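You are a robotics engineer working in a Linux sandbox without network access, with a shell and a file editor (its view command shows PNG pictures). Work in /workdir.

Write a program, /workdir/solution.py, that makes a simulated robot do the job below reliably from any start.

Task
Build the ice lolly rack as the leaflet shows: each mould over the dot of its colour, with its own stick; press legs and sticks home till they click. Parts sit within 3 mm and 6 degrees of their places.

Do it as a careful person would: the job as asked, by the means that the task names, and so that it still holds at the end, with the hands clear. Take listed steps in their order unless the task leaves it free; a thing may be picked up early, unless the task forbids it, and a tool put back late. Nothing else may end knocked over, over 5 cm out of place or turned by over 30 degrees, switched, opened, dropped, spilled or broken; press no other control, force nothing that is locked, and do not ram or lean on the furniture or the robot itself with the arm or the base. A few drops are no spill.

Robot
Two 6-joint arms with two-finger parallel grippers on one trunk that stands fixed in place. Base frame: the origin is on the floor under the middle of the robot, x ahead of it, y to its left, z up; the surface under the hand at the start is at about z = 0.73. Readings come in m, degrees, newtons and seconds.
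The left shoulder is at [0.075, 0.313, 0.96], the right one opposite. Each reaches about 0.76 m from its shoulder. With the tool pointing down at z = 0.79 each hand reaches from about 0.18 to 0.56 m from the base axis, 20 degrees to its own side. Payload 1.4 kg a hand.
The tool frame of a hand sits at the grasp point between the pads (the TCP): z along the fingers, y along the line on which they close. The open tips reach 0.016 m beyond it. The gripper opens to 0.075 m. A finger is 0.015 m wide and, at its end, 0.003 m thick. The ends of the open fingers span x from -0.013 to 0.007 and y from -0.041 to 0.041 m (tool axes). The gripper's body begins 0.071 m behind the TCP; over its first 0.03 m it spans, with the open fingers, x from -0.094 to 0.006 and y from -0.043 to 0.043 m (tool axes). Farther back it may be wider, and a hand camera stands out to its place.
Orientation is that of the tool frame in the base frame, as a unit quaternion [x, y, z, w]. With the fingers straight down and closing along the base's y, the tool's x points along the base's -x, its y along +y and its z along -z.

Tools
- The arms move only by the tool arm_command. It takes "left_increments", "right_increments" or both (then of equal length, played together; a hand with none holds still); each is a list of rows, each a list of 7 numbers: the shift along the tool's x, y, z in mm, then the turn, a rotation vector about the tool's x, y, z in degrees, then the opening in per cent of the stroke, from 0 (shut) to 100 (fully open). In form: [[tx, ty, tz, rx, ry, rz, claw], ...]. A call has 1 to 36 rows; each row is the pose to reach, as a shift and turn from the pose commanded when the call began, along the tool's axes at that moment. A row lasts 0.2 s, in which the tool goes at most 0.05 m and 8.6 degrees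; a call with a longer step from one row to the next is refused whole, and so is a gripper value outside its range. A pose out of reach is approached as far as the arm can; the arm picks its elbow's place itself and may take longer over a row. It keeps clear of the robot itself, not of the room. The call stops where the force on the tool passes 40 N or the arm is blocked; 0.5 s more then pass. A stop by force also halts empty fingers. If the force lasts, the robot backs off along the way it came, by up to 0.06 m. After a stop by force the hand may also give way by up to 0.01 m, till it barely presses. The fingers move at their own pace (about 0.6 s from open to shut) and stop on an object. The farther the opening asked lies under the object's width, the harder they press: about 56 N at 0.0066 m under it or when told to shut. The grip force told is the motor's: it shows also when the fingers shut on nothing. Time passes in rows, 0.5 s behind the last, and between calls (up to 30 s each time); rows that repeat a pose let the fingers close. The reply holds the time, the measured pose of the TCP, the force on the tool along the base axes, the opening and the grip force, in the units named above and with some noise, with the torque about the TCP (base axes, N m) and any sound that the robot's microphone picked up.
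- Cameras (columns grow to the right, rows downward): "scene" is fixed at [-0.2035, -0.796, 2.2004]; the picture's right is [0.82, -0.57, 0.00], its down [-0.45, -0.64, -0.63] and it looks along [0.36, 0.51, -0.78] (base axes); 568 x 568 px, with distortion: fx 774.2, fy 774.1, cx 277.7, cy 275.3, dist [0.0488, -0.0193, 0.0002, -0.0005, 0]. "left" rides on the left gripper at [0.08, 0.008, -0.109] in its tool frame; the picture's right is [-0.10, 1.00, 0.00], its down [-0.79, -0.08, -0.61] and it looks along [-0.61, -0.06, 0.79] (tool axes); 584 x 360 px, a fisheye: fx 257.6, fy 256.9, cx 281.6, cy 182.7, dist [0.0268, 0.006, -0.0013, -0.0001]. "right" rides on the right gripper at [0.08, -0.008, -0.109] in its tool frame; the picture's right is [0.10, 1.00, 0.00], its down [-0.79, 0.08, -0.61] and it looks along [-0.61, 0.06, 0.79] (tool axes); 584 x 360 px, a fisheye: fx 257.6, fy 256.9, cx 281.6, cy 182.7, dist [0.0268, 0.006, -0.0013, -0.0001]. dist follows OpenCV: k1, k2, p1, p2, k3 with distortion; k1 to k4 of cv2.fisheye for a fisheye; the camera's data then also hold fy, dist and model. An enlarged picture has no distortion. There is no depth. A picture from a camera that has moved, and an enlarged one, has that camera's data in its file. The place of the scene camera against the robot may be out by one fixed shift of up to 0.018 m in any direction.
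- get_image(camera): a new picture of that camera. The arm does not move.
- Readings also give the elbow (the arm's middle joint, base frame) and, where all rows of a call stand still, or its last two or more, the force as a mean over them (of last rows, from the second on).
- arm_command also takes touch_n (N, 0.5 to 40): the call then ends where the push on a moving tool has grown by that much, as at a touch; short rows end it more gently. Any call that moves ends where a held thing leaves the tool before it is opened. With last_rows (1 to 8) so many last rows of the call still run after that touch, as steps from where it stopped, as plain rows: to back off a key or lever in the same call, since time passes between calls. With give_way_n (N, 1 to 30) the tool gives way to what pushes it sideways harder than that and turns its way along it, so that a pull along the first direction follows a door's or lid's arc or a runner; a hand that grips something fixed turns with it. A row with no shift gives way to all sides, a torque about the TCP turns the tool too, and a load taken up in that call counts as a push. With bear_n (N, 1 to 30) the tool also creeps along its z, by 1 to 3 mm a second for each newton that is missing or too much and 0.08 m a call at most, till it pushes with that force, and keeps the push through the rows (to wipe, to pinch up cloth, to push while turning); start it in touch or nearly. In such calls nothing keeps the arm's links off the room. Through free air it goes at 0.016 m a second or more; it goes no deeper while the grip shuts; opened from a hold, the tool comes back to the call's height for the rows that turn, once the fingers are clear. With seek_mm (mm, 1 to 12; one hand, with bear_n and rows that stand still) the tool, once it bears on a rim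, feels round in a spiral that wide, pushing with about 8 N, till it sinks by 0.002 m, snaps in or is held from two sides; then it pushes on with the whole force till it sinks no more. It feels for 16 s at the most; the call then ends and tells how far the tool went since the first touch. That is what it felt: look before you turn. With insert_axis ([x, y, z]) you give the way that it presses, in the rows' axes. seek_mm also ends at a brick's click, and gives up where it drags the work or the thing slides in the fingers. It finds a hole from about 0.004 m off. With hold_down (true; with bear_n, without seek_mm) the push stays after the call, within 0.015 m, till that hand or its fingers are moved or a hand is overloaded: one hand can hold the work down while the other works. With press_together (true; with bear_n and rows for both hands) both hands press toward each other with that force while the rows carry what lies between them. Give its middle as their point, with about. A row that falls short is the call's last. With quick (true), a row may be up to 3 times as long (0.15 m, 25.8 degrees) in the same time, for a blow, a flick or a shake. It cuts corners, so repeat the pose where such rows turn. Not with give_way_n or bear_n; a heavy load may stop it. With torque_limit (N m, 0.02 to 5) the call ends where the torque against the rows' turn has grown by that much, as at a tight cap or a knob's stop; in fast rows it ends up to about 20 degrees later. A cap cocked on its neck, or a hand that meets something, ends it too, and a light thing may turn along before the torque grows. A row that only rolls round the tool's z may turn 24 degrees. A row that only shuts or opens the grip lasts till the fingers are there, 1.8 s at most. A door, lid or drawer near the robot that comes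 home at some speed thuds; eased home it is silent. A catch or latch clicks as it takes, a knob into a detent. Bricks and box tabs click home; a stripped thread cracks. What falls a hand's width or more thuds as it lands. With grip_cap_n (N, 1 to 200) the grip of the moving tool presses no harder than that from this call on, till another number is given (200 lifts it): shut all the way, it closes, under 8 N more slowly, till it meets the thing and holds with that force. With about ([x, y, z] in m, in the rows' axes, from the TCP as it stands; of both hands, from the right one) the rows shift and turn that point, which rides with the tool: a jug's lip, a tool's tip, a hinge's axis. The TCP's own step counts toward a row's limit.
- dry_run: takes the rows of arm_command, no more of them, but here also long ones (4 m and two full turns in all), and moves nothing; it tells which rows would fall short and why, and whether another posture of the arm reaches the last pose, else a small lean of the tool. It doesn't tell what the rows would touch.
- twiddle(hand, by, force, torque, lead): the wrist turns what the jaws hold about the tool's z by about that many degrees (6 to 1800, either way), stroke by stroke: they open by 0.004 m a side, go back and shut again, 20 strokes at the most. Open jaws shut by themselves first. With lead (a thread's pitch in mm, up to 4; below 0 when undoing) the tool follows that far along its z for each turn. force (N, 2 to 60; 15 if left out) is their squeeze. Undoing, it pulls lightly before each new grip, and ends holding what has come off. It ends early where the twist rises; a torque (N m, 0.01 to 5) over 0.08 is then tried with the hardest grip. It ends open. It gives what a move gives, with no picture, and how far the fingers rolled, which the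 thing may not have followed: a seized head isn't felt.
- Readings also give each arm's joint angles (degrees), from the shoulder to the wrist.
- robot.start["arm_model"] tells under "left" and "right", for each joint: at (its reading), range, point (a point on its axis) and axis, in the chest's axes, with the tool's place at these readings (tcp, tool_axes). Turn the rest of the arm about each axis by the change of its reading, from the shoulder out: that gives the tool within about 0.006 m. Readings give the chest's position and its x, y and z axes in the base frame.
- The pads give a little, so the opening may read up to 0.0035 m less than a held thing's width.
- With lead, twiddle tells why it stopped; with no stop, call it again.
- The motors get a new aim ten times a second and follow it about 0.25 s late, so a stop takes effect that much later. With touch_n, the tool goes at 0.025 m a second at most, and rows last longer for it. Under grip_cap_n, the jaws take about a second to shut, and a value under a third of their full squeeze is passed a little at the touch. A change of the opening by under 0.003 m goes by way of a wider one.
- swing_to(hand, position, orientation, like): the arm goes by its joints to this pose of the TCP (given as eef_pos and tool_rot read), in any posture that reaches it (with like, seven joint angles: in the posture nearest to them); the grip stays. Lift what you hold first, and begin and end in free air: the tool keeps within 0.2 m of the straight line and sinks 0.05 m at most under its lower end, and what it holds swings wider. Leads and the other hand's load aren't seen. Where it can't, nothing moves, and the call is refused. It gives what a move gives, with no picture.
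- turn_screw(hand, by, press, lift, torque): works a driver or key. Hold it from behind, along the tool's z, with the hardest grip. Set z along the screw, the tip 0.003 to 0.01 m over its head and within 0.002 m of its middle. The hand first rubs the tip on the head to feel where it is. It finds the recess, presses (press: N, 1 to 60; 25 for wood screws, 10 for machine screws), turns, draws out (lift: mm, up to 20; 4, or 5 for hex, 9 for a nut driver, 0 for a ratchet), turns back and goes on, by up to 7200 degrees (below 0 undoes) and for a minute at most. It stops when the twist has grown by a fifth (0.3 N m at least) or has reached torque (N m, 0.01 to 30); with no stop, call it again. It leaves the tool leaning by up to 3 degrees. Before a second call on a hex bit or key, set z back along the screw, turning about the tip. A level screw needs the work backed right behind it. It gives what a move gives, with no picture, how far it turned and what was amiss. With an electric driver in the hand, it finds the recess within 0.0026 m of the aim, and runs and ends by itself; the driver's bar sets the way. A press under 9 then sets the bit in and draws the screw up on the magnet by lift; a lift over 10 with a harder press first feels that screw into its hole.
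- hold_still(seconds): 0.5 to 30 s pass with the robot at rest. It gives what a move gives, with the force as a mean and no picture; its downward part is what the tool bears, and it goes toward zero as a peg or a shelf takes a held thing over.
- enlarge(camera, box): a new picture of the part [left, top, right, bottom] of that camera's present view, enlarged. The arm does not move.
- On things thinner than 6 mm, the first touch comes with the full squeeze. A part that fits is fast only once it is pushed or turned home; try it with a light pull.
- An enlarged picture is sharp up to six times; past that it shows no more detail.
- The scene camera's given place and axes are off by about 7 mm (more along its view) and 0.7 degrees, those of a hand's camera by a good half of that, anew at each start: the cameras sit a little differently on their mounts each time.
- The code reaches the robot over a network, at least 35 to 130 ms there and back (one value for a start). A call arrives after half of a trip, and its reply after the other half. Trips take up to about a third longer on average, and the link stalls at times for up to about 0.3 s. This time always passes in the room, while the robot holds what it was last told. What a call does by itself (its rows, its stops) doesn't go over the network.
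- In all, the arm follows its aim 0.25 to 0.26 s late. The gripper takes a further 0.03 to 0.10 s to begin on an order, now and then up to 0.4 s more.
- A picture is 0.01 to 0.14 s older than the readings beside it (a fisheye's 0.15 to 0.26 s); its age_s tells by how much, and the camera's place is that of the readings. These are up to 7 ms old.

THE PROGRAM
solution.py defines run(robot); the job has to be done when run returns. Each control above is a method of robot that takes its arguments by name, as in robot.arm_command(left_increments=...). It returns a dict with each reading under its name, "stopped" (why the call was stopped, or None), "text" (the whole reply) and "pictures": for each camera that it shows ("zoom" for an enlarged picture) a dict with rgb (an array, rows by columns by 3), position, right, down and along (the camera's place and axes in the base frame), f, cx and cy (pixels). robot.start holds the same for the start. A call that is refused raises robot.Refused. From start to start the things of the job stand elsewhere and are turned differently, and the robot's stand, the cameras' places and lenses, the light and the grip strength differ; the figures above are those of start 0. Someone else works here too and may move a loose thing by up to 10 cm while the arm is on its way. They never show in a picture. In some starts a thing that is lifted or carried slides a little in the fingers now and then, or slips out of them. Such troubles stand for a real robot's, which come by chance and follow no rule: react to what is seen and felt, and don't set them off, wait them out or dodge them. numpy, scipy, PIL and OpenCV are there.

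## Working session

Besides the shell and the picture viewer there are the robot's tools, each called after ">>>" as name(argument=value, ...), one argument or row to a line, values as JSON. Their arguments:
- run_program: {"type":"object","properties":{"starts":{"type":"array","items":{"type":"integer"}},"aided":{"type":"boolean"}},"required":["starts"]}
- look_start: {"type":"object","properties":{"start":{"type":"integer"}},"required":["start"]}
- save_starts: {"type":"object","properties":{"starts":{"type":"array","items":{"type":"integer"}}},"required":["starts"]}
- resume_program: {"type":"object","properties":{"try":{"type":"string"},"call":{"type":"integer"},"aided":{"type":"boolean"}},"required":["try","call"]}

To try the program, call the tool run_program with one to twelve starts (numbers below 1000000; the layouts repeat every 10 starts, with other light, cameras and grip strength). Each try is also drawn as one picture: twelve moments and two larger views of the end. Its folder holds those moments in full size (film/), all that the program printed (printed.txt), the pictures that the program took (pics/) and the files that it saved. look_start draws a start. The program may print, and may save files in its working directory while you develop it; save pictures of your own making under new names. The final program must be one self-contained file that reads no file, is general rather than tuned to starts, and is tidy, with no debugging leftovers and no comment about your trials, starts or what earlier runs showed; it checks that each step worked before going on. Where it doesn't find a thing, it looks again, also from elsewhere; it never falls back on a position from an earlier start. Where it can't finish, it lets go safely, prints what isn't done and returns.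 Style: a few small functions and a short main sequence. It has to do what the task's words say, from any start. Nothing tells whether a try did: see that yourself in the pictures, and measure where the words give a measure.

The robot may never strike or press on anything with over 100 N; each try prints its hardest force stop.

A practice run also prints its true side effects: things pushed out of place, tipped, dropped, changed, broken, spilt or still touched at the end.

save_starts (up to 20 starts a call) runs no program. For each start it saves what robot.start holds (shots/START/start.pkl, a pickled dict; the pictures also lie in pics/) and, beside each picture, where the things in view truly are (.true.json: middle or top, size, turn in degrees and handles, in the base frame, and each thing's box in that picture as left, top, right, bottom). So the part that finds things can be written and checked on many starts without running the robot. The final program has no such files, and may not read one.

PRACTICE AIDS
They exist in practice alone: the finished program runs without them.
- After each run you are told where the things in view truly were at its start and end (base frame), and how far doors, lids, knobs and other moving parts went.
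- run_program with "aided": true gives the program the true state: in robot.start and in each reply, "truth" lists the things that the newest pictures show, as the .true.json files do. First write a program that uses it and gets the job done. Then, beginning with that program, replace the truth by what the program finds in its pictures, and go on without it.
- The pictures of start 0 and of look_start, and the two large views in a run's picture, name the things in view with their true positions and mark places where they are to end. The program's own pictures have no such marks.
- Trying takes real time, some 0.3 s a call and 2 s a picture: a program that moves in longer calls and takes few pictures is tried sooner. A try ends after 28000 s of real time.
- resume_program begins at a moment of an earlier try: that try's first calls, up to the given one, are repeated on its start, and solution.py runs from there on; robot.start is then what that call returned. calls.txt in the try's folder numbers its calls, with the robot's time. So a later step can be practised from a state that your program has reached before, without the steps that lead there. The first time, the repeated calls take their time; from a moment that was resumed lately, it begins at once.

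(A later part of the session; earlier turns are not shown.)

```bash
cd /workdir && ls && wc -l src/*.py exp/*.py && cat build.sh && cat src/a_geom.py src/b_view.py
```

```text
__pycache__
build.sh
dev.py
exp
lib.py
mont.py
old
pics
runs
shots
solution.py
src
start0
t1.py
t10.py
t11.py
t12.py
t13.py
t14.py
t15.py
t16.py
t17.py
t18.py
t19.py
t2.py
t20.py
t21.py
t22.py
t23.py
t24.py
t3.py
t4.py
t5.py
t6.py
t7.py
t8.py
t9.py
v
   168 src/a_geom.py
    95 src/b_view.py
   158 src/c_shape.py
    78 src/d_model.py
   135 src/e_fit.py
   231 src/f_arm.py
   109 src/g_room.py
   121 src/h_find.py
   168 src/i_plan.py
    46 src/j_parts.py
   176 src/k_moves.py
   130 src/l_place.py
    86 src/m_main.py
    53 exp/devlog.py
    36 exp/e1.py
    58 exp/e2.py
    26 exp/e3.py
    23 exp/e4.py
    52 exp/e5.py
    12 exp/e6.py
    28 exp/e7.py
    16 exp/e8.py
     0 exp/none.py
  2005 total
#!/bin/bash
# usage: build.sh files...  -> solution.py
cd /workdir; cat src/[a-y]_*.py > lib.py; cat lib.py "$@" > solution.py; python3 -m py_compile solution.py
import contextlib
import copy
import functools

import cv2
import numpy as np
from scipy import ndimage
from scipy.optimize import least_squares, linear_sum_assignment
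from scipy.spatial.distance import cdist
from scipy.spatial.transform import Rotation

# ---------------------------------------------------------------- poses

X, Y, Z = np.eye(3)


def length(v):
    return np.linalg.norm(v, axis=-1)


def unit(v):
    return v / np.maximum(length(v), 1e-12)[..., None]


def pose(shift=(0, 0, 0), turn=(0, 0, 0)):
    """A 4x4 pose from a shift and a rotation (a matrix, or a rotation vector in degrees)."""
    T = np.eye(4)
    turn = np.asarray(turn, float)
    T[:3, :3] = turn if turn.ndim == 2 else cv2.Rodrigues(np.radians(turn))[0]
    T[:3, 3] = shift
    return T


def inv(T):
    return np.linalg.inv(T)


def carry(T, points):
    """The points moved by the pose T, or by each of a stack of poses."""
    points = np.asarray(points, float)
    if T.ndim == 2:
        return points @ T[:3, :3].T + T[:3, 3]
    return points @ np.swapaxes(T[..., :3, :3], -1, -2) + T[..., None, :3, 3]


def turn_of(T):
    """The rotation vector of a pose, in degrees."""
    return Rotation.from_matrix(T[..., :3, :3]).as_rotvec(degrees=True)


def nudge(step):
    """The pose for a step of three shifts in mm and three turns in degrees."""
    return pose(np.asarray(step[:3]) / 1000, step[3:])


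def step_of(T):
    return np.concatenate([T[..., :3, 3] * 1000, turn_of(T)], -1)


def shifted(T, by):
    """The pose T shifted along the room's axes."""
    move = np.zeros(np.shape(by)[:-1] + (4, 4))
    move[..., :3, 3] = by
    return T + move


def gap(A, B):
    """Distance and angle between two poses."""
    D = inv(A) @ B
    return length(D[..., :3, 3]), length(turn_of(D))


def line(A, B, step=0.01, degrees=3):
    """Poses along the straight way from A to B, without A."""
    far, angle = gap(A, B)
    count = int(max(far / step, angle / degrees)) + 1
    return np.array([A @ nudge(step_of(inv(A) @ B) * (k + 1) / count) for k in range(count)])


def spin(axis, degrees):
    """Poses that turn about the x, y or z axis (0, 1, 2)."""
    a = np.radians(np.asarray(degrees, float))
    T = np.broadcast_to(np.eye(4), a.shape + (4, 4)).copy()
    i, j = (axis + 1) % 3, (axis + 2) % 3
    T[..., i, i] = T[..., j, j] = np.cos(a)
    T[..., j, i] = np.sin(a)
    T[..., i, j] = -np.sin(a)
    return T


# ---------------------------------------------------------------- the arms

SIDE = {"left": 1, "right": -1}
SHOULDER = {hand: np.array([0.06, 0.3 * side, 0.96]) for hand, side in SIDE.items()}
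JOINT_MIN = np.array([-148, -88, 2, -88, -88, -118.0])
JOINT_MAX = np.array([148, 118, 175, 88, 88, 118.0])
UPPER_ARM, FOREARM, WRIST = 0.264, np.array([0.245, 0, 0.06]), 0.074
WRIST_TO_TCP = np.array([0.044, 0, 0.1663])
LINK_WEIGHTS = [(0, (0, 0, 0)), (1.4, (0, 0, 0.13)), (1.0, (0.12, 0, 0.05)), (0.45, (0.02, 0, -0.05)),
                (0.35, (0, 0, -0.02)), (0.8, (0.01, 0, 0.08))]
JOINT_AXES = (Z, Y, Y, Y, -X, Z)
JOINT_GIVE = np.degrees(1 / np.array([80, 80, 80, 10, 10, 10]))
POINTING_DOWN = np.diag([-1.0, 1, -1, 1])


def joints_of(hand, reply):
    """The six joint angles, with the same signs for both arms."""
    a, s = reply[hand + "_joint angles"], -SIDE[hand]
    return np.array([s * a[0], a[1], a[3], a[4], s * (a[5] - 90), s * a[6]])


def link_frames(hand, q):
    """The frames of the six joints and of the tool."""
    q = np.asarray(q, float)
    f1 = pose(SHOULDER[hand]) @ spin(2, q[..., 0])
    f2 = f1 @ pose((0.02, 0, 0)) @ spin(1, q[..., 1])
    f3 = f2 @ pose((0, 0, UPPER_ARM)) @ spin(1, q[..., 2] - 90)
    f4 = f3 @ pose(FOREARM) @ spin(1, q[..., 3] - 90)
    f5 = f4 @ pose((0, 0, -WRIST)) @ spin(0, -q[..., 4])
    f6 = f5 @ POINTING_DOWN @ spin(2, q[..., 5])
    return f1, f2, f3, f4, f5, f6, f6 @ pose(WRIST_TO_TCP)


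def forward(hand, q):
    return link_frames(hand, q)[-1]


def inverse(hand, T, offsets=np.zeros(6)):
    """The joint angles for tool poses, and the degrees they keep from their ends (under 0: no reach)."""
    w = T[..., :3, 3] - T[..., :3, :3] @ WRIST_TO_TCP - SHOULDER[hand]
    q1 = np.degrees(np.arctan2(w[..., 1], w[..., 0]))
    M = spin(2, -q1) @ T
    q5 = -np.degrees(np.arcsin(np.clip(M[..., 1, 2], -1, 1)))
    pitch = np.arctan2(-M[..., 0, 2], -M[..., 2, 2])
    N = POINTING_DOWN @ spin(0, q5) @ spin(1, -np.degrees(pitch)) @ M
    q6 = np.degrees(np.arctan2(N[..., 1, 0], N[..., 0, 0]))
    r = np.hypot(w[..., 0], w[..., 1]) - 0.02 + WRIST * np.sin(pitch)
    h = w[..., 2] + WRIST * np.cos(pitch)
    fore = np.linalg.norm(FOREARM)
    c = (r * r + h * h - UPPER_ARM ** 2 - fore ** 2) / (2 * UPPER_ARM * fore)
    bend = np.arccos(np.clip(c, -1, 1))
    q2 = np.degrees(np.arctan2(r, h) - np.arctan2(fore * np.sin(bend), UPPER_ARM + fore * np.cos(bend)))
    q3 = np.degrees(bend + np.arctan2(FOREARM[2], FOREARM[0]))
    q4 = (np.degrees(pitch) - q2 - q3) % 360 - 180
    q = np.stack([q1, q2, q3, q4, q5, q6], -1)
    spare = np.minimum(q - offsets - JOINT_MIN, JOINT_MAX - q + offsets).min(-1)
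    return q, np.where(c < 1, np.minimum(spare, np.degrees(bend) - offsets[2] - 8), -10 - 100 * (c - 1))


def tool_of(hand, reply):
    return pose(reply[hand + "_eef_pos"], Rotation.from_quat(reply[hand + "_tool_rot"]).as_matrix())


def push_torques(hand, q, point, force):
    """The joint torques with which a point in the tool's frame pushes with a force."""
    frames = link_frames(hand, q)
    at = frames[-1][..., :3, :3] @ point + frames[-1][..., :3, 3]
    return np.stack([(np.cross(at - F[..., :3, 3], force) * (F[..., :3, :3] @ axis)).sum(-1)
                     for F, axis in zip(frames, JOINT_AXES)], -1)


def weight_torques(hand, q):
    """The torque of the arm's own weight on each joint."""
    frames, torques, mass, moment = link_frames(hand, q), [], 0, 0
    for F, axis, (kg, middle) in list(zip(frames, JOINT_AXES, LINK_WEIGHTS))[::-1]:
        mass, moment = mass + kg, moment + kg * (F[..., :3, :3] @ middle + F[..., :3, 3])
        torques.append((np.cross(moment - mass * F[..., :3, 3], -9.81 * Z) * (F[..., :3, :3] @ axis)).sum(-1))
    return np.stack(torques[::-1], -1)


# ---------------------------------------------------------------- pictures

OCTAGON = spin(2, np.arange(0, 360, 45))[:, :2, 0]


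def camera_of(picture):
    u, _, vt = np.linalg.svd(np.array([picture[k] for k in ("right", "down", "along")]).T)
    return pose(picture["position"], u @ vt)


def sample(image, pixels):
    pixels = pixels.astype(np.float32)
    return cv2.remap(image, pixels[..., 0], pixels[..., 1], cv2.INTER_LINEAR, borderMode=cv2.BORDER_REPLICATE)


class View:
    """A picture with its lens, the pose of its camera, and the depth of the robot's own body in it."""

    def __init__(self, picture, T, balls=(), white=230):
        self.rgb, self.T, self.white, self.maps = picture["rgb"], T, white, {}
        self.size = np.array(self.rgb.shape[1::-1])
        self.f = np.array([picture["f"], picture.get("fy", picture["f"])])
        self.centre = np.array([picture["cx"], picture["cy"]])
        self.dist = picture["dist"] if picture.get("model") == "fisheye" else None
        self.smooth = cv2.GaussianBlur(self.rgb.astype(np.float32), (0, 0), 0.8)
        self.depth = self.depth_of(balls)

    def depth_of(self, balls):
        depth, balls = np.full(self.size[::-1], 9, np.float32), carry_balls(inv(self.T), np.reshape(balls, (-1, 4)))
        for ball in balls[np.argsort(-length(balls[:, :3]))]:
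            across = unit(np.cross(ball[:3], (1, 0.01, 0)))
            rim = ball[:3] + (1.3 * ball[3] + 0.001) * OCTAGON @ [across, np.cross(unit(ball[:3]), across)]
            if rim[:, 2].min() > 0.015:
                cv2.fillConvexPoly(depth, np.rint(self.lens(rim)).astype(np.int32), float(length(ball[:3])))
        return depth

    def lens(self, p):
        """Pixels of points given in the camera's frame."""
        if self.dist is None:
            return p[..., :2] / np.maximum(p[..., 2:], 1e-4) * self.f + self.centre
        k, r = self.dist, np.maximum(np.hypot(p[..., 0], p[..., 1]), 1e-9)
        t = np.minimum(np.arctan2(r, p[..., 2]), 1.7)
        s = t * t
        return p[..., :2] * (t * (1 + s * (k[0] + s * (k[1] + s * (k[2] + s * k[3])))) / r)[..., None] * self.f + self.centre

    def pixels(self, points):
        return self.lens(carry(inv(self.T), points))

    def shows(self, points, pixels):
        """Which points lie in the picture and not behind the robot."""
        held = pixels.clip(4, self.size - 5)
        column, row = np.moveaxis(held.astype(int), -1, 0)
        return (held == pixels).all(-1) & (length(points - self.T[:3, 3]) < self.depth[row, column])

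    def without(self, things, but=None):
        """This picture with the things blotted out, but for pixels with a certain look."""
        view, mask = copy.copy(self), np.zeros(self.depth.shape, np.uint8)
        for T, shape in things:
            for solid in shape.solids:
                corners = carry(inv(self.T) @ T, solid.corners)
                corners = corners[corners[:, 2] > 0.2 * length(corners)]
                if len(corners):
                    cv2.fillConvexPoly(mask, cv2.convexHull(np.rint(self.lens(corners)).astype(np.int32)), 1)
        view.depth = np.where(mask & (self.likeness(but) < 0.4 if but else 1), 0, self.depth)
        return view

    def likeness(self, look):
        """How much each pixel looks like that colour or material, from 0 to 1."""
        if look not in self.maps:
            self.maps[look] = likeness(self.smooth / self.white, look).astype(np.float32)
        return self.maps[look]


def ramp(value, low, high):
    return ((value - low) / (high - low)).clip(0, 1)


def likeness(rgb, look):
    if look == "white":
        return rgb.min(2).clip(0, 1)
    hue, saturation, value = cv2.split(cv2.cvtColor(rgb, cv2.COLOR_RGB2HSV))
    if look == "grey":
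        return ramp(saturation, 0.36, 0.08) * ramp(value, 1.4, 0.5) * ramp(value, 0.04, 0.1)
    dull, lowest, highest = COLOURS[look]
    hue = (hue - lowest[0] + 180) % 360 + lowest[0] - 180
    low, high = (np.interp(saturation, (0.3, 0.52, 0.7, 1), bound) for bound in (lowest, highest))
    return ramp(np.minimum(hue - low, high - hue), -2, 1) * ramp(saturation, 0.7 * dull, 1.2 * dull) * ramp(value, 0.03, 0.08)


# The least saturation of each colour, and its lowest and highest hue at the saturations 0.3, 0.52, 0.7 and 1.
COLOURS = {"red": (0.3, (-14, -12, -10, -8), (8, 13, 12, 6)), "orange": (0.28, (14, 16, 15, 9), (24, 24, 32, 29)),
           "yellow": (0.36, (44, 37, 35, 33), (62, 60, 58, 55)), "green": (0.2, (62, 66, 80, 90), (150, 150, 150, 150)),
           "blue": (0.3, (216, 213, 212, 212), (250, 242, 242, 242)), "purple": (0.17, (256, 254, 254, 254), (345, 310, 300, 300))}
```

```bash
cd /workdir && cat src/c_shape.py src/d_model.py
```

```text
# ---------------------------------------------------------------- shapes (sizes in mm, frames in m)

BEVELS = unit(np.array([(x, y, z) for x in (-1, 0, 1) for y in (-1, 0, 1) for z in (-1, 0, 1) if x or y or z], float))


def ring(size, radius, z, at=(0, 0), like=None):
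    """Points round a level rectangle with round corners, and their outward directions."""
    counts = [int(np.clip((s - 2 * radius) / (2.0 if s < 100 else 4.0), 2, 80)) for s in like or size]
    points, outward = [], []
    for k in range(4):
        out, along = np.rint(spin(2, 90 * k)[:3, :2].T)
        reach, half, n = size[k % 2] / 2, size[1 - k % 2] / 2 - radius, counts[1 - k % 2]
        for s in (np.arange(n) + 0.5) / n * 2 - 1:
            points.append(out * reach + along * half * s)
            outward.append(out)
        for a in np.radians([0, 22.5, 45, 67.5, 90]):
            outward.append(out * np.cos(a) + along * np.sin(a))
            points.append(out * (reach - radius) + along * half + outward[-1] * radius)
    return (np.array(points) + (*at, z)) / 1000, np.array(outward)


class Block:
    """A convex solid between two level rectangles with round corners."""

    def __init__(self, z0, z1, size, top=None, radius=0.5, at=(0, 0)):
        self.low, self.out = ring(size, radius, z0, at)
        self.high = ring(top or size, radius, z1, at, like=size)[0]
        self.along = np.cross(Z, self.out)
        self.side = unit(np.cross(self.along, self.high - self.low))
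        self.corners = np.vstack([self.low, self.high])
        self.normals = np.unique(np.vstack([self.side, BEVELS]).round(4), axis=0)
        self.offsets = (self.corners @ self.normals.T).max(0)
        self.box = np.array([(x, y, z) for x in (0, 1) for y in (0, 1) for z in (0, 1)]) \
            * np.ptp(self.corners, axis=0) + self.corners.min(0)

    def distance(self, points):
        return (points @ self.normals.T - self.offsets).max(-1)

    def crossed(self, eye, points, grow=0.0, beyond=1.0):
        """Which of the lines from the eye to the points (or so many times as far) pass through the solid."""
        start = (self.offsets + grow - self.normals @ eye)[:, None]
        rate = self.normals @ (points - eye).T
        t = start / np.where(np.abs(rate) < 1e-12, 1e-12, rate)
        return np.where(rate < 0, t, 0).max(0) < np.minimum(np.where(rate >= 0, t, beyond).min(0), beyond)

    def edges(self, eye):
        """Points on the outline seen from the eye, with the outline's direction and its outward side."""
        facing = ((eye - self.low) * self.side).sum(1) > 0
        found = []
        for rim, up in ((self.high, Z), (self.low, -Z)):
            pick = facing != ((eye - rim[0]) @ up > 0)
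            found.append((rim[pick], self.along[pick], self.side[pick] + up))
        count = int((self.high[0, 2] - self.low[0, 2]) / 0.002)
        share = (np.arange(count) + 0.5)[:, None] / max(1, count)
        for i in np.flatnonzero(facing != np.roll(facing, 1)):
            rise = self.high[i] - self.low[i]
            found.append((self.low[i] + share * rise, share * 0 + unit(rise), share * 0 + self.side[i] + self.side[i - 1]))
        return [np.vstack(column) for column in zip(*found)]

    def skin(self):
        """Points on the solid's sides, with their outward directions."""
        count = int((self.high[0, 2] - self.low[0, 2]) / 0.007) + 2
        return np.linspace(self.low, self.high, count).reshape(-1, 3), np.tile(self.out, (count, 1))


def box(x, y, z):
    return Block(*z, (x[1] - x[0], y[1] - y[0]), at=(np.mean(x), np.mean(y)))


def thinned(points, spacing):
    """The indices of one point in each cell of a grid."""
    return np.unique(np.rint(points / spacing), axis=0, return_index=True)[1]


class Shape:
    """A thing made of solids. If it has rims, those of its top face are what is looked for in pictures."""

    def __init__(self, solids, rims=(), holes=()):
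        self.solids = solids
        self.corners = np.vstack([s.corners for s in solids])
        self.middle = (self.corners.min(0) + self.corners.max(0)) / 2
        self.radius = length(self.corners - self.middle).max()
        self.balls = np.insert(self.skin(0.007)[0], 3, 0, axis=1)
        self.rim = [np.vstack(column) for column in zip(*(list(rims) + [(p, -n) for p, n in holes]))]

    def points(self, T, wider=0.0):
        """Points on the skin of the shape at the pose T, or so much farther out."""
        points = self.balls[:, :3]
        return carry(T, points + wider * unit(points - self.middle))

    def distance(self, points):
        return np.min([solid.distance(points) for solid in self.solids], 0)

    def skin(self, spacing):
        points, out = (np.vstack(column) for column in zip(*(solid.skin() for solid in self.solids)))
        keep = thinned(points, spacing)
        return points[keep], out[keep]

    def edges(self, eye):
        if self.rim:
            points, out = self.rim
            keep = eye[2] - points[:, 2] > 0.12 * length(eye - points)
            return points[keep], np.cross(Z, out[keep]), out[keep]
        found = []
        for solid in self.solids:
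            points, along, out = solid.edges(eye)
            free = np.ones(len(points), bool)
            for other in self.solids:
                if other is not solid:
                    free &= ~other.crossed(eye, points, 0.0003, 9)
            found.append((points[free], along[free], out[free]))
        return [np.vstack(column) for column in zip(*found)]


def solids_near(things, low, high):
    """The solids of the things, a list of (pose, shape), that reach into a box; each with its own box."""
    for T, shape in things:
        for solid in shape.solids:
            corners = carry(T, solid.box)
            if (corners.min(0) < high).all() and (corners.max(0) > low).all():
                yield inv(T), solid, corners.min(0), corners.max(0)


def clearance(balls, things, others=(), most=0.03):
    """How far each set of balls (x, y, z, radius) keeps from the things and from other balls, up to the most."""
    flat = balls.reshape(-1, 4)
    centre, reach = flat[:, :3], flat[:, 3:] + most
    lows, highs, free = (centre - reach).T.copy(), (centre + reach).T.copy(), np.full(len(flat), most)

    def within(low, high):
        return np.flatnonzero(((highs > low[:, None]) & (lows < high[:, None])).all(0))

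    for back, solid, low, high in solids_near(things, lows.min(1), highs.max(1)):
        i = within(low, high)
        free[i] = np.minimum(free[i], solid.distance(carry(back, centre[i])) - flat[i, 3])
    for k in range(0, len(others), 25):
        group = others[k:k + 25]
        i = within((group[:, :3] - group[:, 3:]).min(0), (group[:, :3] + group[:, 3:]).max(0))
        free[i] = np.minimum(free[i], (cdist(centre[i], group[:, :3]) - group[:, 3]).min(1) - flat[i, 3])
    return free.reshape(balls.shape[:-1]).min(-1)


def hidden(things, eye, points, grow=0.0015):
    """Which points lie behind one of the things."""
    behind = np.zeros(len(points), bool)
    span = np.vstack([points, eye])
    for back, solid, _, _ in solids_near(things, span.min(0), span.max(0)):
        behind |= solid.crossed(carry(back, eye), carry(back, points), grow)
    return behind


def shaded(balls, eye, points):
    """Which points lie behind one of the balls."""
    ways = points - eye
    share = ((balls[:, :3] - eye) @ ways.T / (ways ** 2).sum(1)).clip(0, 1)
    return (length(eye + share[..., None] * ways - balls[:, None, :3]) < balls[:, 3:] + 0.002).any(0)


# ---------------------------------------------------------------- the parts, the furniture and the robot's body

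HOLE_Y = [100, 60, 20, -20, -60, -100]
DOT_X, SLOT_Y = -37.9, 137
BOARD_Z, TABLE_Z = -18, -29

# The room's frame lies in the middle of the rack base's top face, with x across it and the dots on the side of -x.
BASE = Shape([Block(-18, 0, (91.7, 303.6), radius=12.5)],
             rims=[ring((91.7, 303.6), 12.5, 0)],
             holes=[ring((58.4, 242.3), 7.7, 0)] + [ring((37, 9.1), 1, 0, (0, y)) for y in (SLOT_Y, -SLOT_Y)]
             + [ring((9.6, 9.6), 4.8, 0.5, (DOT_X, y)) for y in HOLE_Y])
PLATE = Shape([Block(-6, 0, (56, 298), radius=8.5)],
              rims=[ring((56, 298), 8.5, 0)],
              holes=[ring((40.7, 25.1), 5, 0, (0, y)) for y in HOLE_Y]
              + [ring((21.3, 9.7), 1, 0, (0, y)) for y in (SLOT_Y, -SLOT_Y)])
PAN = Shape([Block(0, 23, (56, 240), radius=7)], rims=[ring((56, 240), 7, 23)])
LEG = Shape([Block(-12, 0, (36, 8), radius=1), Block(0, 70, (56, 8), radius=1), Block(70, 84, (20, 8), radius=1)])
MOULD = Shape([Block(-65, -63, (32, 16), (34, 18), radius=6), Block(-63, 0, (34, 18), (40, 23.6), radius=6.5),
               Block(0, 2.4, (48, 30), radius=7), Block(2.4, 15, (39.8, 23.9), radius=6)])
STICK = Shape([Block(-58, -5.8, (11.9, 2.6), radius=0.8), Block(-5.8, 0, (33, 17), radius=4),
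               Block(0, 2.8, (46, 28), radius=7), Block(2.8, 36.3, (20, 9.6), radius=4),
               Block(36.3, 37.8, (20, 9.6), (18, 7.6), radius=3.5)])


def wooden_rack(x, side):
    posts = [box(x, sorted(side * np.array(y)), (-18, 47)) for y in ((164, 170), (421, 427))]
    rails = [box(edge, sorted((side * 164, side * 427)), (38, 47)) for edge in ((x[0], x[0] + 8), (x[1] - 8, x[1]))]
    return posts + rails


GROUND = [(pose(), Shape([box((-230, 900), (-790, 900), (-80, TABLE_Z)), box((-190, 152), (-432, 432), (-40, BOARD_Z))]))]
WOODWORK = [(pose(), Shape(wooden_rack((77, 123), -1) + wooden_rack((74, 126), 1)
                           + [Block(-18, -4, (62, 9), at=(-80, y + side)) for y in (255, 335) for side in (9.5, -9.5)]
                           + [Block(-18, -4, (12, 28), at=(x, y)) for y in (255, 335) for x in (-105, -55)]
                           + [Block(-18, -6, (70, 10), at=(-125, y)) for y in (120, -120)]))]
BASKETS = Shape([box((-177, 210), (480, 730), (-29, 25)), box((-150, 190), (510, 700), (25, 50)),
                 box((380, 700), (-350, 350), (-29, 70)), box((200, 380), (-210, 210), (-29, 30))])
LEAFLET = (pose((0.155, 0, -0.029), (0, 30, 0)), Shape([box((0, 20), (-212, 212), (0, 315))]))
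PALE_THINGS = [(pose(), BASKETS), LEAFLET]
UNSEEN_PARTS = [(pose(), Shape([box((-200, 350), (-700, 600), (-29, 85))]))]
STAND = Shape([box((-200, 160), (-420, 420), (810, 870)), box((-60, 60), (-60, 60), (870, 1700))])


def row_of_balls(a, b, radius):
    count = int(length(np.subtract(a, b)) / (1.5 * radius) + 1.8)
    return np.c_[np.linspace(a, b, count), np.full(count, radius)] / 1000


def finger_balls():
    """The finger on the side of +y, with the grip shut."""
    rows = []
    for z in (14.4, 11.5, 8, 4, -1, -7, -14, -22, -31, -41, -52):
        r = np.interp(z, (-50, -10, 16), (12.5, 4.5, 1.5))
        back = np.interp(z, (-50, -38, -22, 16), (-97, -56, -37, -3))
        rows.append(row_of_balls((7 - r, r, z), (back + r, r, z), r))
    return np.vstack(rows)


FINGER = finger_balls()
PALM = np.vstack([row_of_balls((-3, y, -75), (-89, y, -75), 14) for y in (-33, -11, 11, 33)]
                 + [row_of_balls((-44, 0, -100), (-44, 0, -190), 32), row_of_balls((-84, 0, -97), (-84, 0, -97), 20),
                    row_of_balls((-10, 0, -124), (65, 0, -124), 9)]
                 + [row_of_balls((88, -10, z), (88, 10, z), 17) for z in (-118, -126)])
LINK_BALLS = {1: row_of_balls((0, 0, 110), (0, 0, 264), 50), 2: row_of_balls((0, 0, 55), (245, 0, 60), 48),
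              4: row_of_balls((-10, 0, 0), (80, 0, 0), 37)}


def carry_balls(T, balls):
    centres = carry(T, balls[..., :3])
    return np.concatenate([centres, np.broadcast_to(balls[..., 3:], centres.shape[:-1] + (1,))], -1)


def finger_pair(opening):
    """The balls of both fingers for an opening, or for each of several."""
    finger = FINGER + np.asarray(opening)[..., None, None] * (0, 0.5, 0, 0)
    return np.concatenate([finger, finger * (1, -1, 1, 1)], -2)
```

```bash
cd /workdir && cat src/e_fit.py src/f_arm.py
```

```text
# ---------------------------------------------------------------- fitting shapes to pictures

def outline(view, shape, T, things=()):
    """The shape's edge points in this picture (in the room, in pixels, their normals) and how many more are covered."""
    eye = view.T[:3, 3]
    points, along, out = shape.edges(carry(inv(T), eye))
    points = carry(T, points)
    keep = view.shows(points, view.pixels(points))
    covered = hidden(things, eye, points[keep])
    keep[keep] = ~covered
    points, along, out = points[keep], along[keep] @ T[:3, :3].T, out[keep] @ T[:3, :3].T
    pixels = view.pixels(points)
    normal = unit(view.pixels(points + 1e-4 * along) - pixels)[:, ::-1] * (1, -1)
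    normal *= np.sign(((view.pixels(points + 1e-4 * out) - pixels) * normal).sum(1, keepdims=True))
    return points, pixels, normal, covered.sum()


def nearest_edges(view, look, pixels, normal, reach):
    """How far along each normal the picture has an edge with that look on its inner side, and if it has one."""
    steps = np.arange(-reach - 2, reach + 3)
    line = pixels[:, None] + steps[:, None] * normal[:, None]
    rgb, like = sample(view.smooth, line), sample(view.likeness(look), line)
    slope = np.linalg.norm(rgb[:, 3:-1] - rgb[:, 1:-3], axis=2)
    drop = (like[:, :-4] - like[:, 4:]).clip(0)
    score = np.sqrt(slope) * drop * np.exp(-0.7 * (steps[2:-2] / reach) ** 2)
    peak = (slope[:, 1:-1] >= slope[:, :-2]) & (slope[:, 1:-1] > slope[:, 2:])
    k, i = np.argmax(score[:, 1:-1] * peak, 1) + 1, np.arange(len(pixels))
    before, top, after = slope[i, k - 1], slope[i, k], slope[i, k + 1]
    offset = k - reach + 0.5 * (after - before) / np.maximum(2 * top - before - after, 1e-3)
    return offset, peak[i, k - 1] & (top > 5) & (drop[i, k] > 0.08)


def fit(shape, look, T, views, spread, reach=0.006, things=()):
    """Move the pose T till the shape's outline lies on the edges in the pictures.

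    spread is how far it may be off: mm and degrees along and about its own axes, or an information matrix.
    Returns the pose, the share of the outline that was found, and the information matrix of the pictures.
    """
    prior = np.diag(1 / np.square(spread, dtype=float)) if np.ndim(spread) == 1 else spread
    start, nudges = T, np.array([nudge(e) for e in 0.01 * np.eye(6)])
    slack = 0.0005 if len(views) == 1 else 0.0016
    for width in (reach, reach, reach / 2, reach / 2, reach / 4, reach / 4, 0, 0):
        rows, seen, met = [], 0, 0
        for view in views:
            points, pixels, normal, covered = outline(view, shape, T, things)
            seen += len(points) + 0.2 * covered
            if len(points) < 10:
                continue
            scale = view.f[0] / np.linalg.norm(points.mean(0) - view.T[:3, 3])
            span = int(np.clip(max(width, 1.6 * slack) * scale, 3, 60))
            offset, found = nearest_edges(view, look, pixels, normal, span)
            moved = carry(T @ nudges @ inv(T), points)
            slope = ((view.pixels(moved) - pixels) * normal).sum(2).T / 0.01
            rows.append(np.c_[slope, offset, np.full(len(offset), max(span / 4, 0.6))][found])
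            met += (found & (np.abs(offset) < max(1.0, slack * scale))).sum()
        if not rows or sum(map(len, rows)) < 10:
            return start, 0.0, np.zeros((6, 6))
        J, miss, noise = np.split(np.vstack(rows), [6, 7], axis=1)
        drift, step = step_of(inv(start) @ T), np.zeros(6)
        for _ in range(5):
            weight = 0.15 / (noise ** 2 + (miss - J @ step[:, None]) ** 2)
            information = J.T @ (J * weight)
            step = np.linalg.solve(information + prior, (J * weight * miss).sum(0) - prior @ drift)
        T = T @ nudge(step)
    return T, met / seen, information


def evidence(look, views, grid):
    """How much each point of a grid has that look, on average over the pictures that show it."""
    flat = grid.reshape(grid.shape[0], -1, 3)
    total, count = 0, 0.2
    for view in views:
        pixels = view.pixels(flat)
        shown = view.shows(flat, pixels)
        total, count = total + shown * sample(view.likeness(look), pixels), count + shown
    return (total / count).reshape(grid.shape[:3])


def lattice(low, high, cell):
    return np.stack(np.meshgrid(*(np.arange(a, b + cell / 2, cell) for a, b in zip(low, high)), indexing="ij"), -1)


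def hot_spots(look, views, low, high, count):
    """The places in a box round which most has that look."""
    grid = lattice(low, high, 0.008)
    volume = evidence(look, views, grid) ** 3
    heat = ndimage.gaussian_filter(volume, 1) - ndimage.gaussian_filter(volume, (4, 4, 1))
    peaks = (heat == ndimage.maximum_filter(heat, 9)) & (heat > 0.003)
    return grid[peaks][np.argsort(-heat[peaks])[:count]]


def guesses(shape, look, views, turns, low, high, count, things=(), cell=0.005):
    """The poses, with the shape's middle in a box and one of the turns, that suit the pictures best."""
    if shape.rim:
        points, out = (column[thinned(shape.rim[0], 0.014)] for column in shape.rim)
    else:
        points, out = shape.skin(shape.radius / 5)
    halo = points + 0.006 * out
    probes = np.vstack([points - 0.003 * out, halo if shape.rim else halo[shape.distance(halo) > 0.004]])
    weights = np.where(np.arange(len(probes)) < len(points), 1 / len(points), -0.7 / (len(probes) - len(points)))
    turns = turns @ pose(-shape.middle)
    offsets = np.rint(carry(turns, probes) / cell).astype(int)
    before, after = offsets.min((0, 1)).clip(None, 0), offsets.max((0, 1)).clip(0)
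    spots = lattice((0, 0, 0), np.rint(np.subtract(high, low) / cell), 1).reshape(-1, 3).astype(int)
    volume = evidence(look, views, lattice(before, spots[-1] + after, 1) * cell + low).astype(np.float32)
    stride = np.array(volume.strides) // volume.itemsize
    volume, index = volume.ravel(), (spots - before) @ stride
    keep = np.argsort(-ndimage.uniform_filter(volume[index].reshape(spots[-1] + 1), 3).ravel())
    keep = keep if shape.rim else keep[:int(4e7 / offsets[..., 0].size)]
    spots, index = spots[keep], index[keep]
    scores = np.array([weights.astype(np.float32) @ volume[index + steps[:, None]] for steps in offsets @ stride])
    best = np.unravel_index(np.argsort(-scores.ravel())[:4000], scores.shape)
    poses, found = shifted(turns[best[0]], spots[best[1]] * cell + low), []
    if things:
        hover = clearance(carry_balls(poses, shape.balls), things, most=0.01)
        poses = poses[(hover > -0.0085) & (hover < 0.008)]
    while len(poses) and len(found) < count:
        found.append(poses[0])
        marks = carry(poses, shape.solids[0].box)
        apart = [length(marks[:, order] - marks[0]).max(1) for order in (range(8), (6, 7, 4, 5, 2, 3, 0, 1))]
        poses = poses[np.minimum(*apart) > 0.018]
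    return found


def best_fit(shape, look, starts, views, spread, things=(), reaches=(0.008,), enough=0.9):
    """The best of the fits from several first guesses."""
    best = (None, 0.0, None)
    for T in starts:
        for reach in reaches:
            best = max(best, fit(shape, look, T, views, spread, reach, things), key=lambda found: found[1])
            if best[1] > enough:
                return best
    return best


# ---------------------------------------------------------------- one arm, placed in the room by its own camera

class Trouble(Exception):
    """A step that did not work."""


class NoWay(Trouble):
    """A move that can't be planned."""


STROKE = 0.075
# An arm's errors: six joint offsets, six joints' give under weight, the shoulder's pose and the camera's pose.
USUAL_ERRORS = np.r_[[0] * 6, 0, 0.045, 0.025, 0.35, 0.7, 0.7, 0, 0, 0, 0, -1, 0, [0] * 6]
ERROR_SPREAD = np.r_[1, 1, 1, 3, 3, 3, 0.01, 0.01, 0.01, 0.08, 0.12, 0.3, 30, 30, 10, 0.7, 0.7, 5, [4] * 3, [0.4] * 3]


class Arm:
    def __init__(self, room, hand):
        self.room, self.hand = room, hand
        self.errors, self.sightings, self.white = USUAL_ERRORS, [], np.full(3, 230, np.float32)
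        self.opening, self.load, self.in_hand = STROKE, None, None
        start = room.robot.start
        self.aim = tool_of(hand, start)
        self.mount = inv(self.aim) @ camera_of(start["pictures"][hand])
        self.fisheye = View(start["pictures"][hand], pose())

    # ---- where the arm is

    @property
    def read(self):
        """The joint angles as the motors tell them."""
        reply = self.room.reply
        return (joints_of(self.hand, reply) + inverse(self.hand, tool_of(self.hand, reply))[0]) / 2

    def slack(self, q, errors):
        return errors[:6] + errors[6:12] * weight_torques(self.hand, q)

    def footing(self, errors):
        """The robot's frame in the room, as this arm's shoulder has it."""
        shoulder = pose(SHOULDER[self.hand])
        return self.room.robot_pose @ shoulder @ nudge(errors[12:18]) @ inv(shoulder)

    def camera_at(self, read, errors):
        return self.footing(errors) @ forward(self.hand, read + self.slack(read, errors)) @ self.mount @ nudge(errors[18:])

    @property
    def q(self):
        """The true joint angles, with what the gears give under the arm's weight and its push."""
        read = self.read
        return read + self.slack(read, self.errors) - self.errors[6:12] * (inverse(self.hand, self.aim)[0] - read) / JOINT_GIVE

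    @property
    def tool(self):
        return self.tool_at(self.q)

    @property
    def width(self):
        return self.room.reply[self.hand + "_opening"]

    def tool_at(self, q):
        return self.footing(self.errors) @ forward(self.hand, q)

    def solve(self, T):
        """The joint angles for tool poses in the room, and how many degrees they have to spare."""
        return inverse(self.hand, inv(self.footing(self.errors)) @ T, self.errors[:6])

    def calibrate(self):
        """Fit the arm's errors to all the camera poses from which it has seen the base."""
        read, seen, weight = (np.array(column) for column in zip(*self.sightings))

        def misses(x):
            off = step_of(self.camera_at(read, USUAL_ERRORS + x * ERROR_SPREAD) @ inv(seen))
            return np.r_[(weight @ off[..., None]).ravel(), x]

        x = least_squares(misses, (self.errors - USUAL_ERRORS) / ERROR_SPREAD, loss="soft_l1", f_scale=3).x
        self.errors = USUAL_ERRORS + x * ERROR_SPREAD

    def balls(self, q=None, opening=None):
        """The arm's body as balls, for one posture or several."""
        q = self.q if q is None else q
        frames = self.footing(self.errors) @ np.array(link_frames(self.hand, q))
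        fingers = finger_pair(self.width if opening is None else opening)
        return np.concatenate([carry_balls(frames[-1], fingers), carry_balls(frames[-1], PALM)]
                              + [carry_balls(frames[k], balls) for k, balls in LINK_BALLS.items()], -2)

    @property
    def other(self):
        return next(arm for arm in self.room.arms if arm is not self)

    @property
    def stand(self):
        return [(self.footing(self.errors), STAND)]

    def room_for(self, q, most=0.03):
        """How far the arm and what it holds keep from everything else in these postures."""
        balls = self.balls(q, max(self.opening, self.width))
        if self.load:
            balls = np.concatenate([balls, carry_balls(self.tool_at(q) @ self.in_hand, self.load.shape.balls)], -2)
        return clearance(balls, self.room.things(self.load) + self.stand, self.other.balls(), most)

    # ---- moves

    def command(self, aims, **options):
        """Send the motors through poses of the tool that lie a row apart."""
        claw = 100 * np.clip(self.opening / STROKE, 0, 1)
        for k in range(0, len(aims), 18):
            rows = [[round(float(value), 3) for value in (*row, claw)] for row in step_of(inv(self.aim) @ aims[k:k + 18])]
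            reply = self.room.call("arm_command", **{self.hand + "_increments": rows}, **options)
            self.aim = tool_of(self.hand, reply) if reply["stopped"] else self.aim @ nudge(rows[-1][:6])
            if reply["stopped"]:
                note("STOPPED", self.hand, reply["stopped"], self.width)
                if self.load and self.opening == 0 and self.width < 0.001:
                    self.lose()
                raise Trouble(f"the {self.hand} arm was stopped: {reply['stopped']}")

    def lose(self):
        """Note that the load has fallen, and look for it under the hand next."""
        part, self.load = self.load, None
        T = self.tool @ self.in_hand
        part.pose, part.score = shifted(T, -carry(T, part.shape.middle) * Z), 0.0
        raise Trouble(f"the {part.name} has left the hand")

    def follow(self, postures):
        """Go through postures that lie a row apart."""
        aims = forward(self.hand, postures - self.slack(postures - self.slack(postures, self.errors), self.errors))
        self.command(np.vstack([line(a, b, 0.045, 8.4) for a, b in zip([self.aim, *aims], [*aims, aims[-1]])]))

    def trace(self, poses, step=0.01):
        """Move the tool straight from pose to pose."""
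        corners = [self.tool, *poses]
        self.follow(self.solve(np.vstack([line(a, b, step) for a, b in zip(corners, corners[1:])]))[0])

    def settle(self, T, within=0.001):
        """Make up for the joints' friction, so that the tool gets to a pose."""
        trim = np.zeros(6)
        for _ in range(3):
            if gap(self.tool, T)[0] > within:
                trim = (trim + 0.8 * (self.solve(T)[0] - self.q)).clip(-0.7, 0.7)
                self.follow(self.solve(T[None])[0] + trim)

    def push(self, T, point, force, rows):
        """Aim so far beyond the pose T that, held up there, a point of the tool's frame pushes with a force."""
        q, aim = self.solve(T)[0], inverse(self.hand, self.aim)[0]
        torques = push_torques(self.hand, q, point, force @ self.footing(self.errors)[:3, :3])
        self.follow(np.linspace(aim + self.slack(aim, self.errors), q + (JOINT_GIVE + self.errors[6:12]) * torques, rows + 1)[1:])

    def set_opening(self, opening, **options):
        self.opening = min(opening, STROKE)
        self.command(np.array([self.aim] * 3), **options)

    def sweep(self, a, b):
        """Postures, a row apart, along the straight way of the joints."""
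        way = np.linspace(a, b, int(np.abs(b - a).max()) + 2)
        far, angle = gap(*(forward(self.hand, part) for part in (way[:-1], way[1:])))
        rows = np.r_[0, np.cumsum(np.maximum(far / 0.028, angle / 7).clip(0.1))]
        share = np.interp(np.linspace(0, rows[-1], int(rows[-1]) + 2), rows, np.linspace(0, 1, len(way)))
        return a + share[1:, None] * (b - a)

    def route(self, goal, margin):
        """Postures that lead to the goal without touching anything, by two turning points at the most."""
        start = self.q
        ends = np.array([start, goal])
        end_room, end_place = self.room_for(ends, margin), self.tool_at(ends)[:, :3, 3]

        def clear(a, b):
            way = np.linspace(a, b, 2 * len(self.sweep(a, b)) + 1)
            away = cdist(self.tool_at(way)[:, :3, 3], end_place)
            return all(self.room_for(way, margin) >= np.minimum((end_room - 0.003 + 0.15 * away).min(1), margin))

        if clear(start, goal):
            return [goal]
        random = self.room.random
        points = np.linspace(start, goal, 600) + random.normal(size=(600, 6)) * random.uniform(5, 45, (600, 1))
        points = points[self.solve(self.tool_at(points))[1] > 5]
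        points = points[(self.room_for(points, margin) >= margin) & (points > JOINT_MIN + 8).all(1)
                        & (points < JOINT_MAX - 8).all(1) & (points[:, 2] > 30)]
        firsts, lasts = [], []
        for point in points[np.argsort(cdist(points, ends).sum(1))][:120]:
            first, last = clear(start, point), clear(point, goal)
            if first and last:
                return [point, goal]
            firsts, lasts = firsts + [point] * first, lasts + [point] * last
        for first, last in sorted(((a, b) for a in firsts for b in lasts), key=lambda ab: length(ab[0] - ab[1]))[:80]:
            if clear(first, last):
                return [first, last, goal]
        raise NoWay(f"the {self.hand} arm finds no free way")

    def travel(self, goal, margin=0.02):
        """Go through free air to a posture."""
        corners = [self.q] + self.route(goal, margin)
        self.follow(np.vstack([self.sweep(a, b) for a, b in zip(corners, corners[1:])]))
        self.aim = self.aim @ nudge(0.25 * step_of(inv(self.aim) @ tool_of(self.hand, self.room.reply)))

    def park(self):
        goal = np.array([55 * SIDE[self.hand], -20, 100, 80, 0, 0.0])
        if np.abs(self.q - goal).max() > 10:
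            self.travel(goal)

    # ---- looking

    def look(self, points=None):
        """A picture by the hand's camera: all of it, or enlarged round some points."""
        self.room.call("hold_still", seconds=0.5)
        if points is None:
            picture = self.room.call("get_image", camera=self.hand)["pictures"][self.hand]
        else:
            pixels, size = self.fisheye.lens(carry(inv(self.camera_at(self.read, self.errors)), points)), self.fisheye.size
            low, high = pixels.min(0).clip(0, size - 60), pixels.max(0)
            frame = [int(value) for value in (*low, *high.clip(low + 60, size))]
            picture = self.room.call("enlarge", camera=self.hand, box=frame)["pictures"]["zoom"]
        return self.view_of(picture)

    def view_of(self, picture):
        return View(picture, self.camera_at(self.read, self.errors), np.vstack([self.balls(), self.other.balls()]), self.white)

    def lookouts(self, middle, distances, margin=0.025, steepness=0.45):
        """Free postures with the camera aimed at a point past the fingers, and the camera's places."""
        turns = shifted(ANY_TURNS, middle)
        turns = turns[turns[:, 2, :3] @ CLEAR_SIGHT < -steepness]
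        sight = turns[:, :3, :3] @ CLEAR_SIGHT
        eyes = middle - sight * self.room.random.uniform(*distances, (len(turns), 1))
        q, spare = self.solve(shifted(turns, eyes - middle - turns[:, :3, :3] @ self.mount[:3, 3]))
        keep = np.flatnonzero(spare > 6)[:500]
        keep = keep[self.room_for(q[keep], margin) >= margin] if len(keep) else keep
        return q[keep], eyes[keep]


ANY_TURNS = np.array([pose(turn=R) for R in Rotation.random(9000, 1).as_matrix()])
CLEAR_SIGHT = unit(np.array([-0.28, 0, 1]))
```

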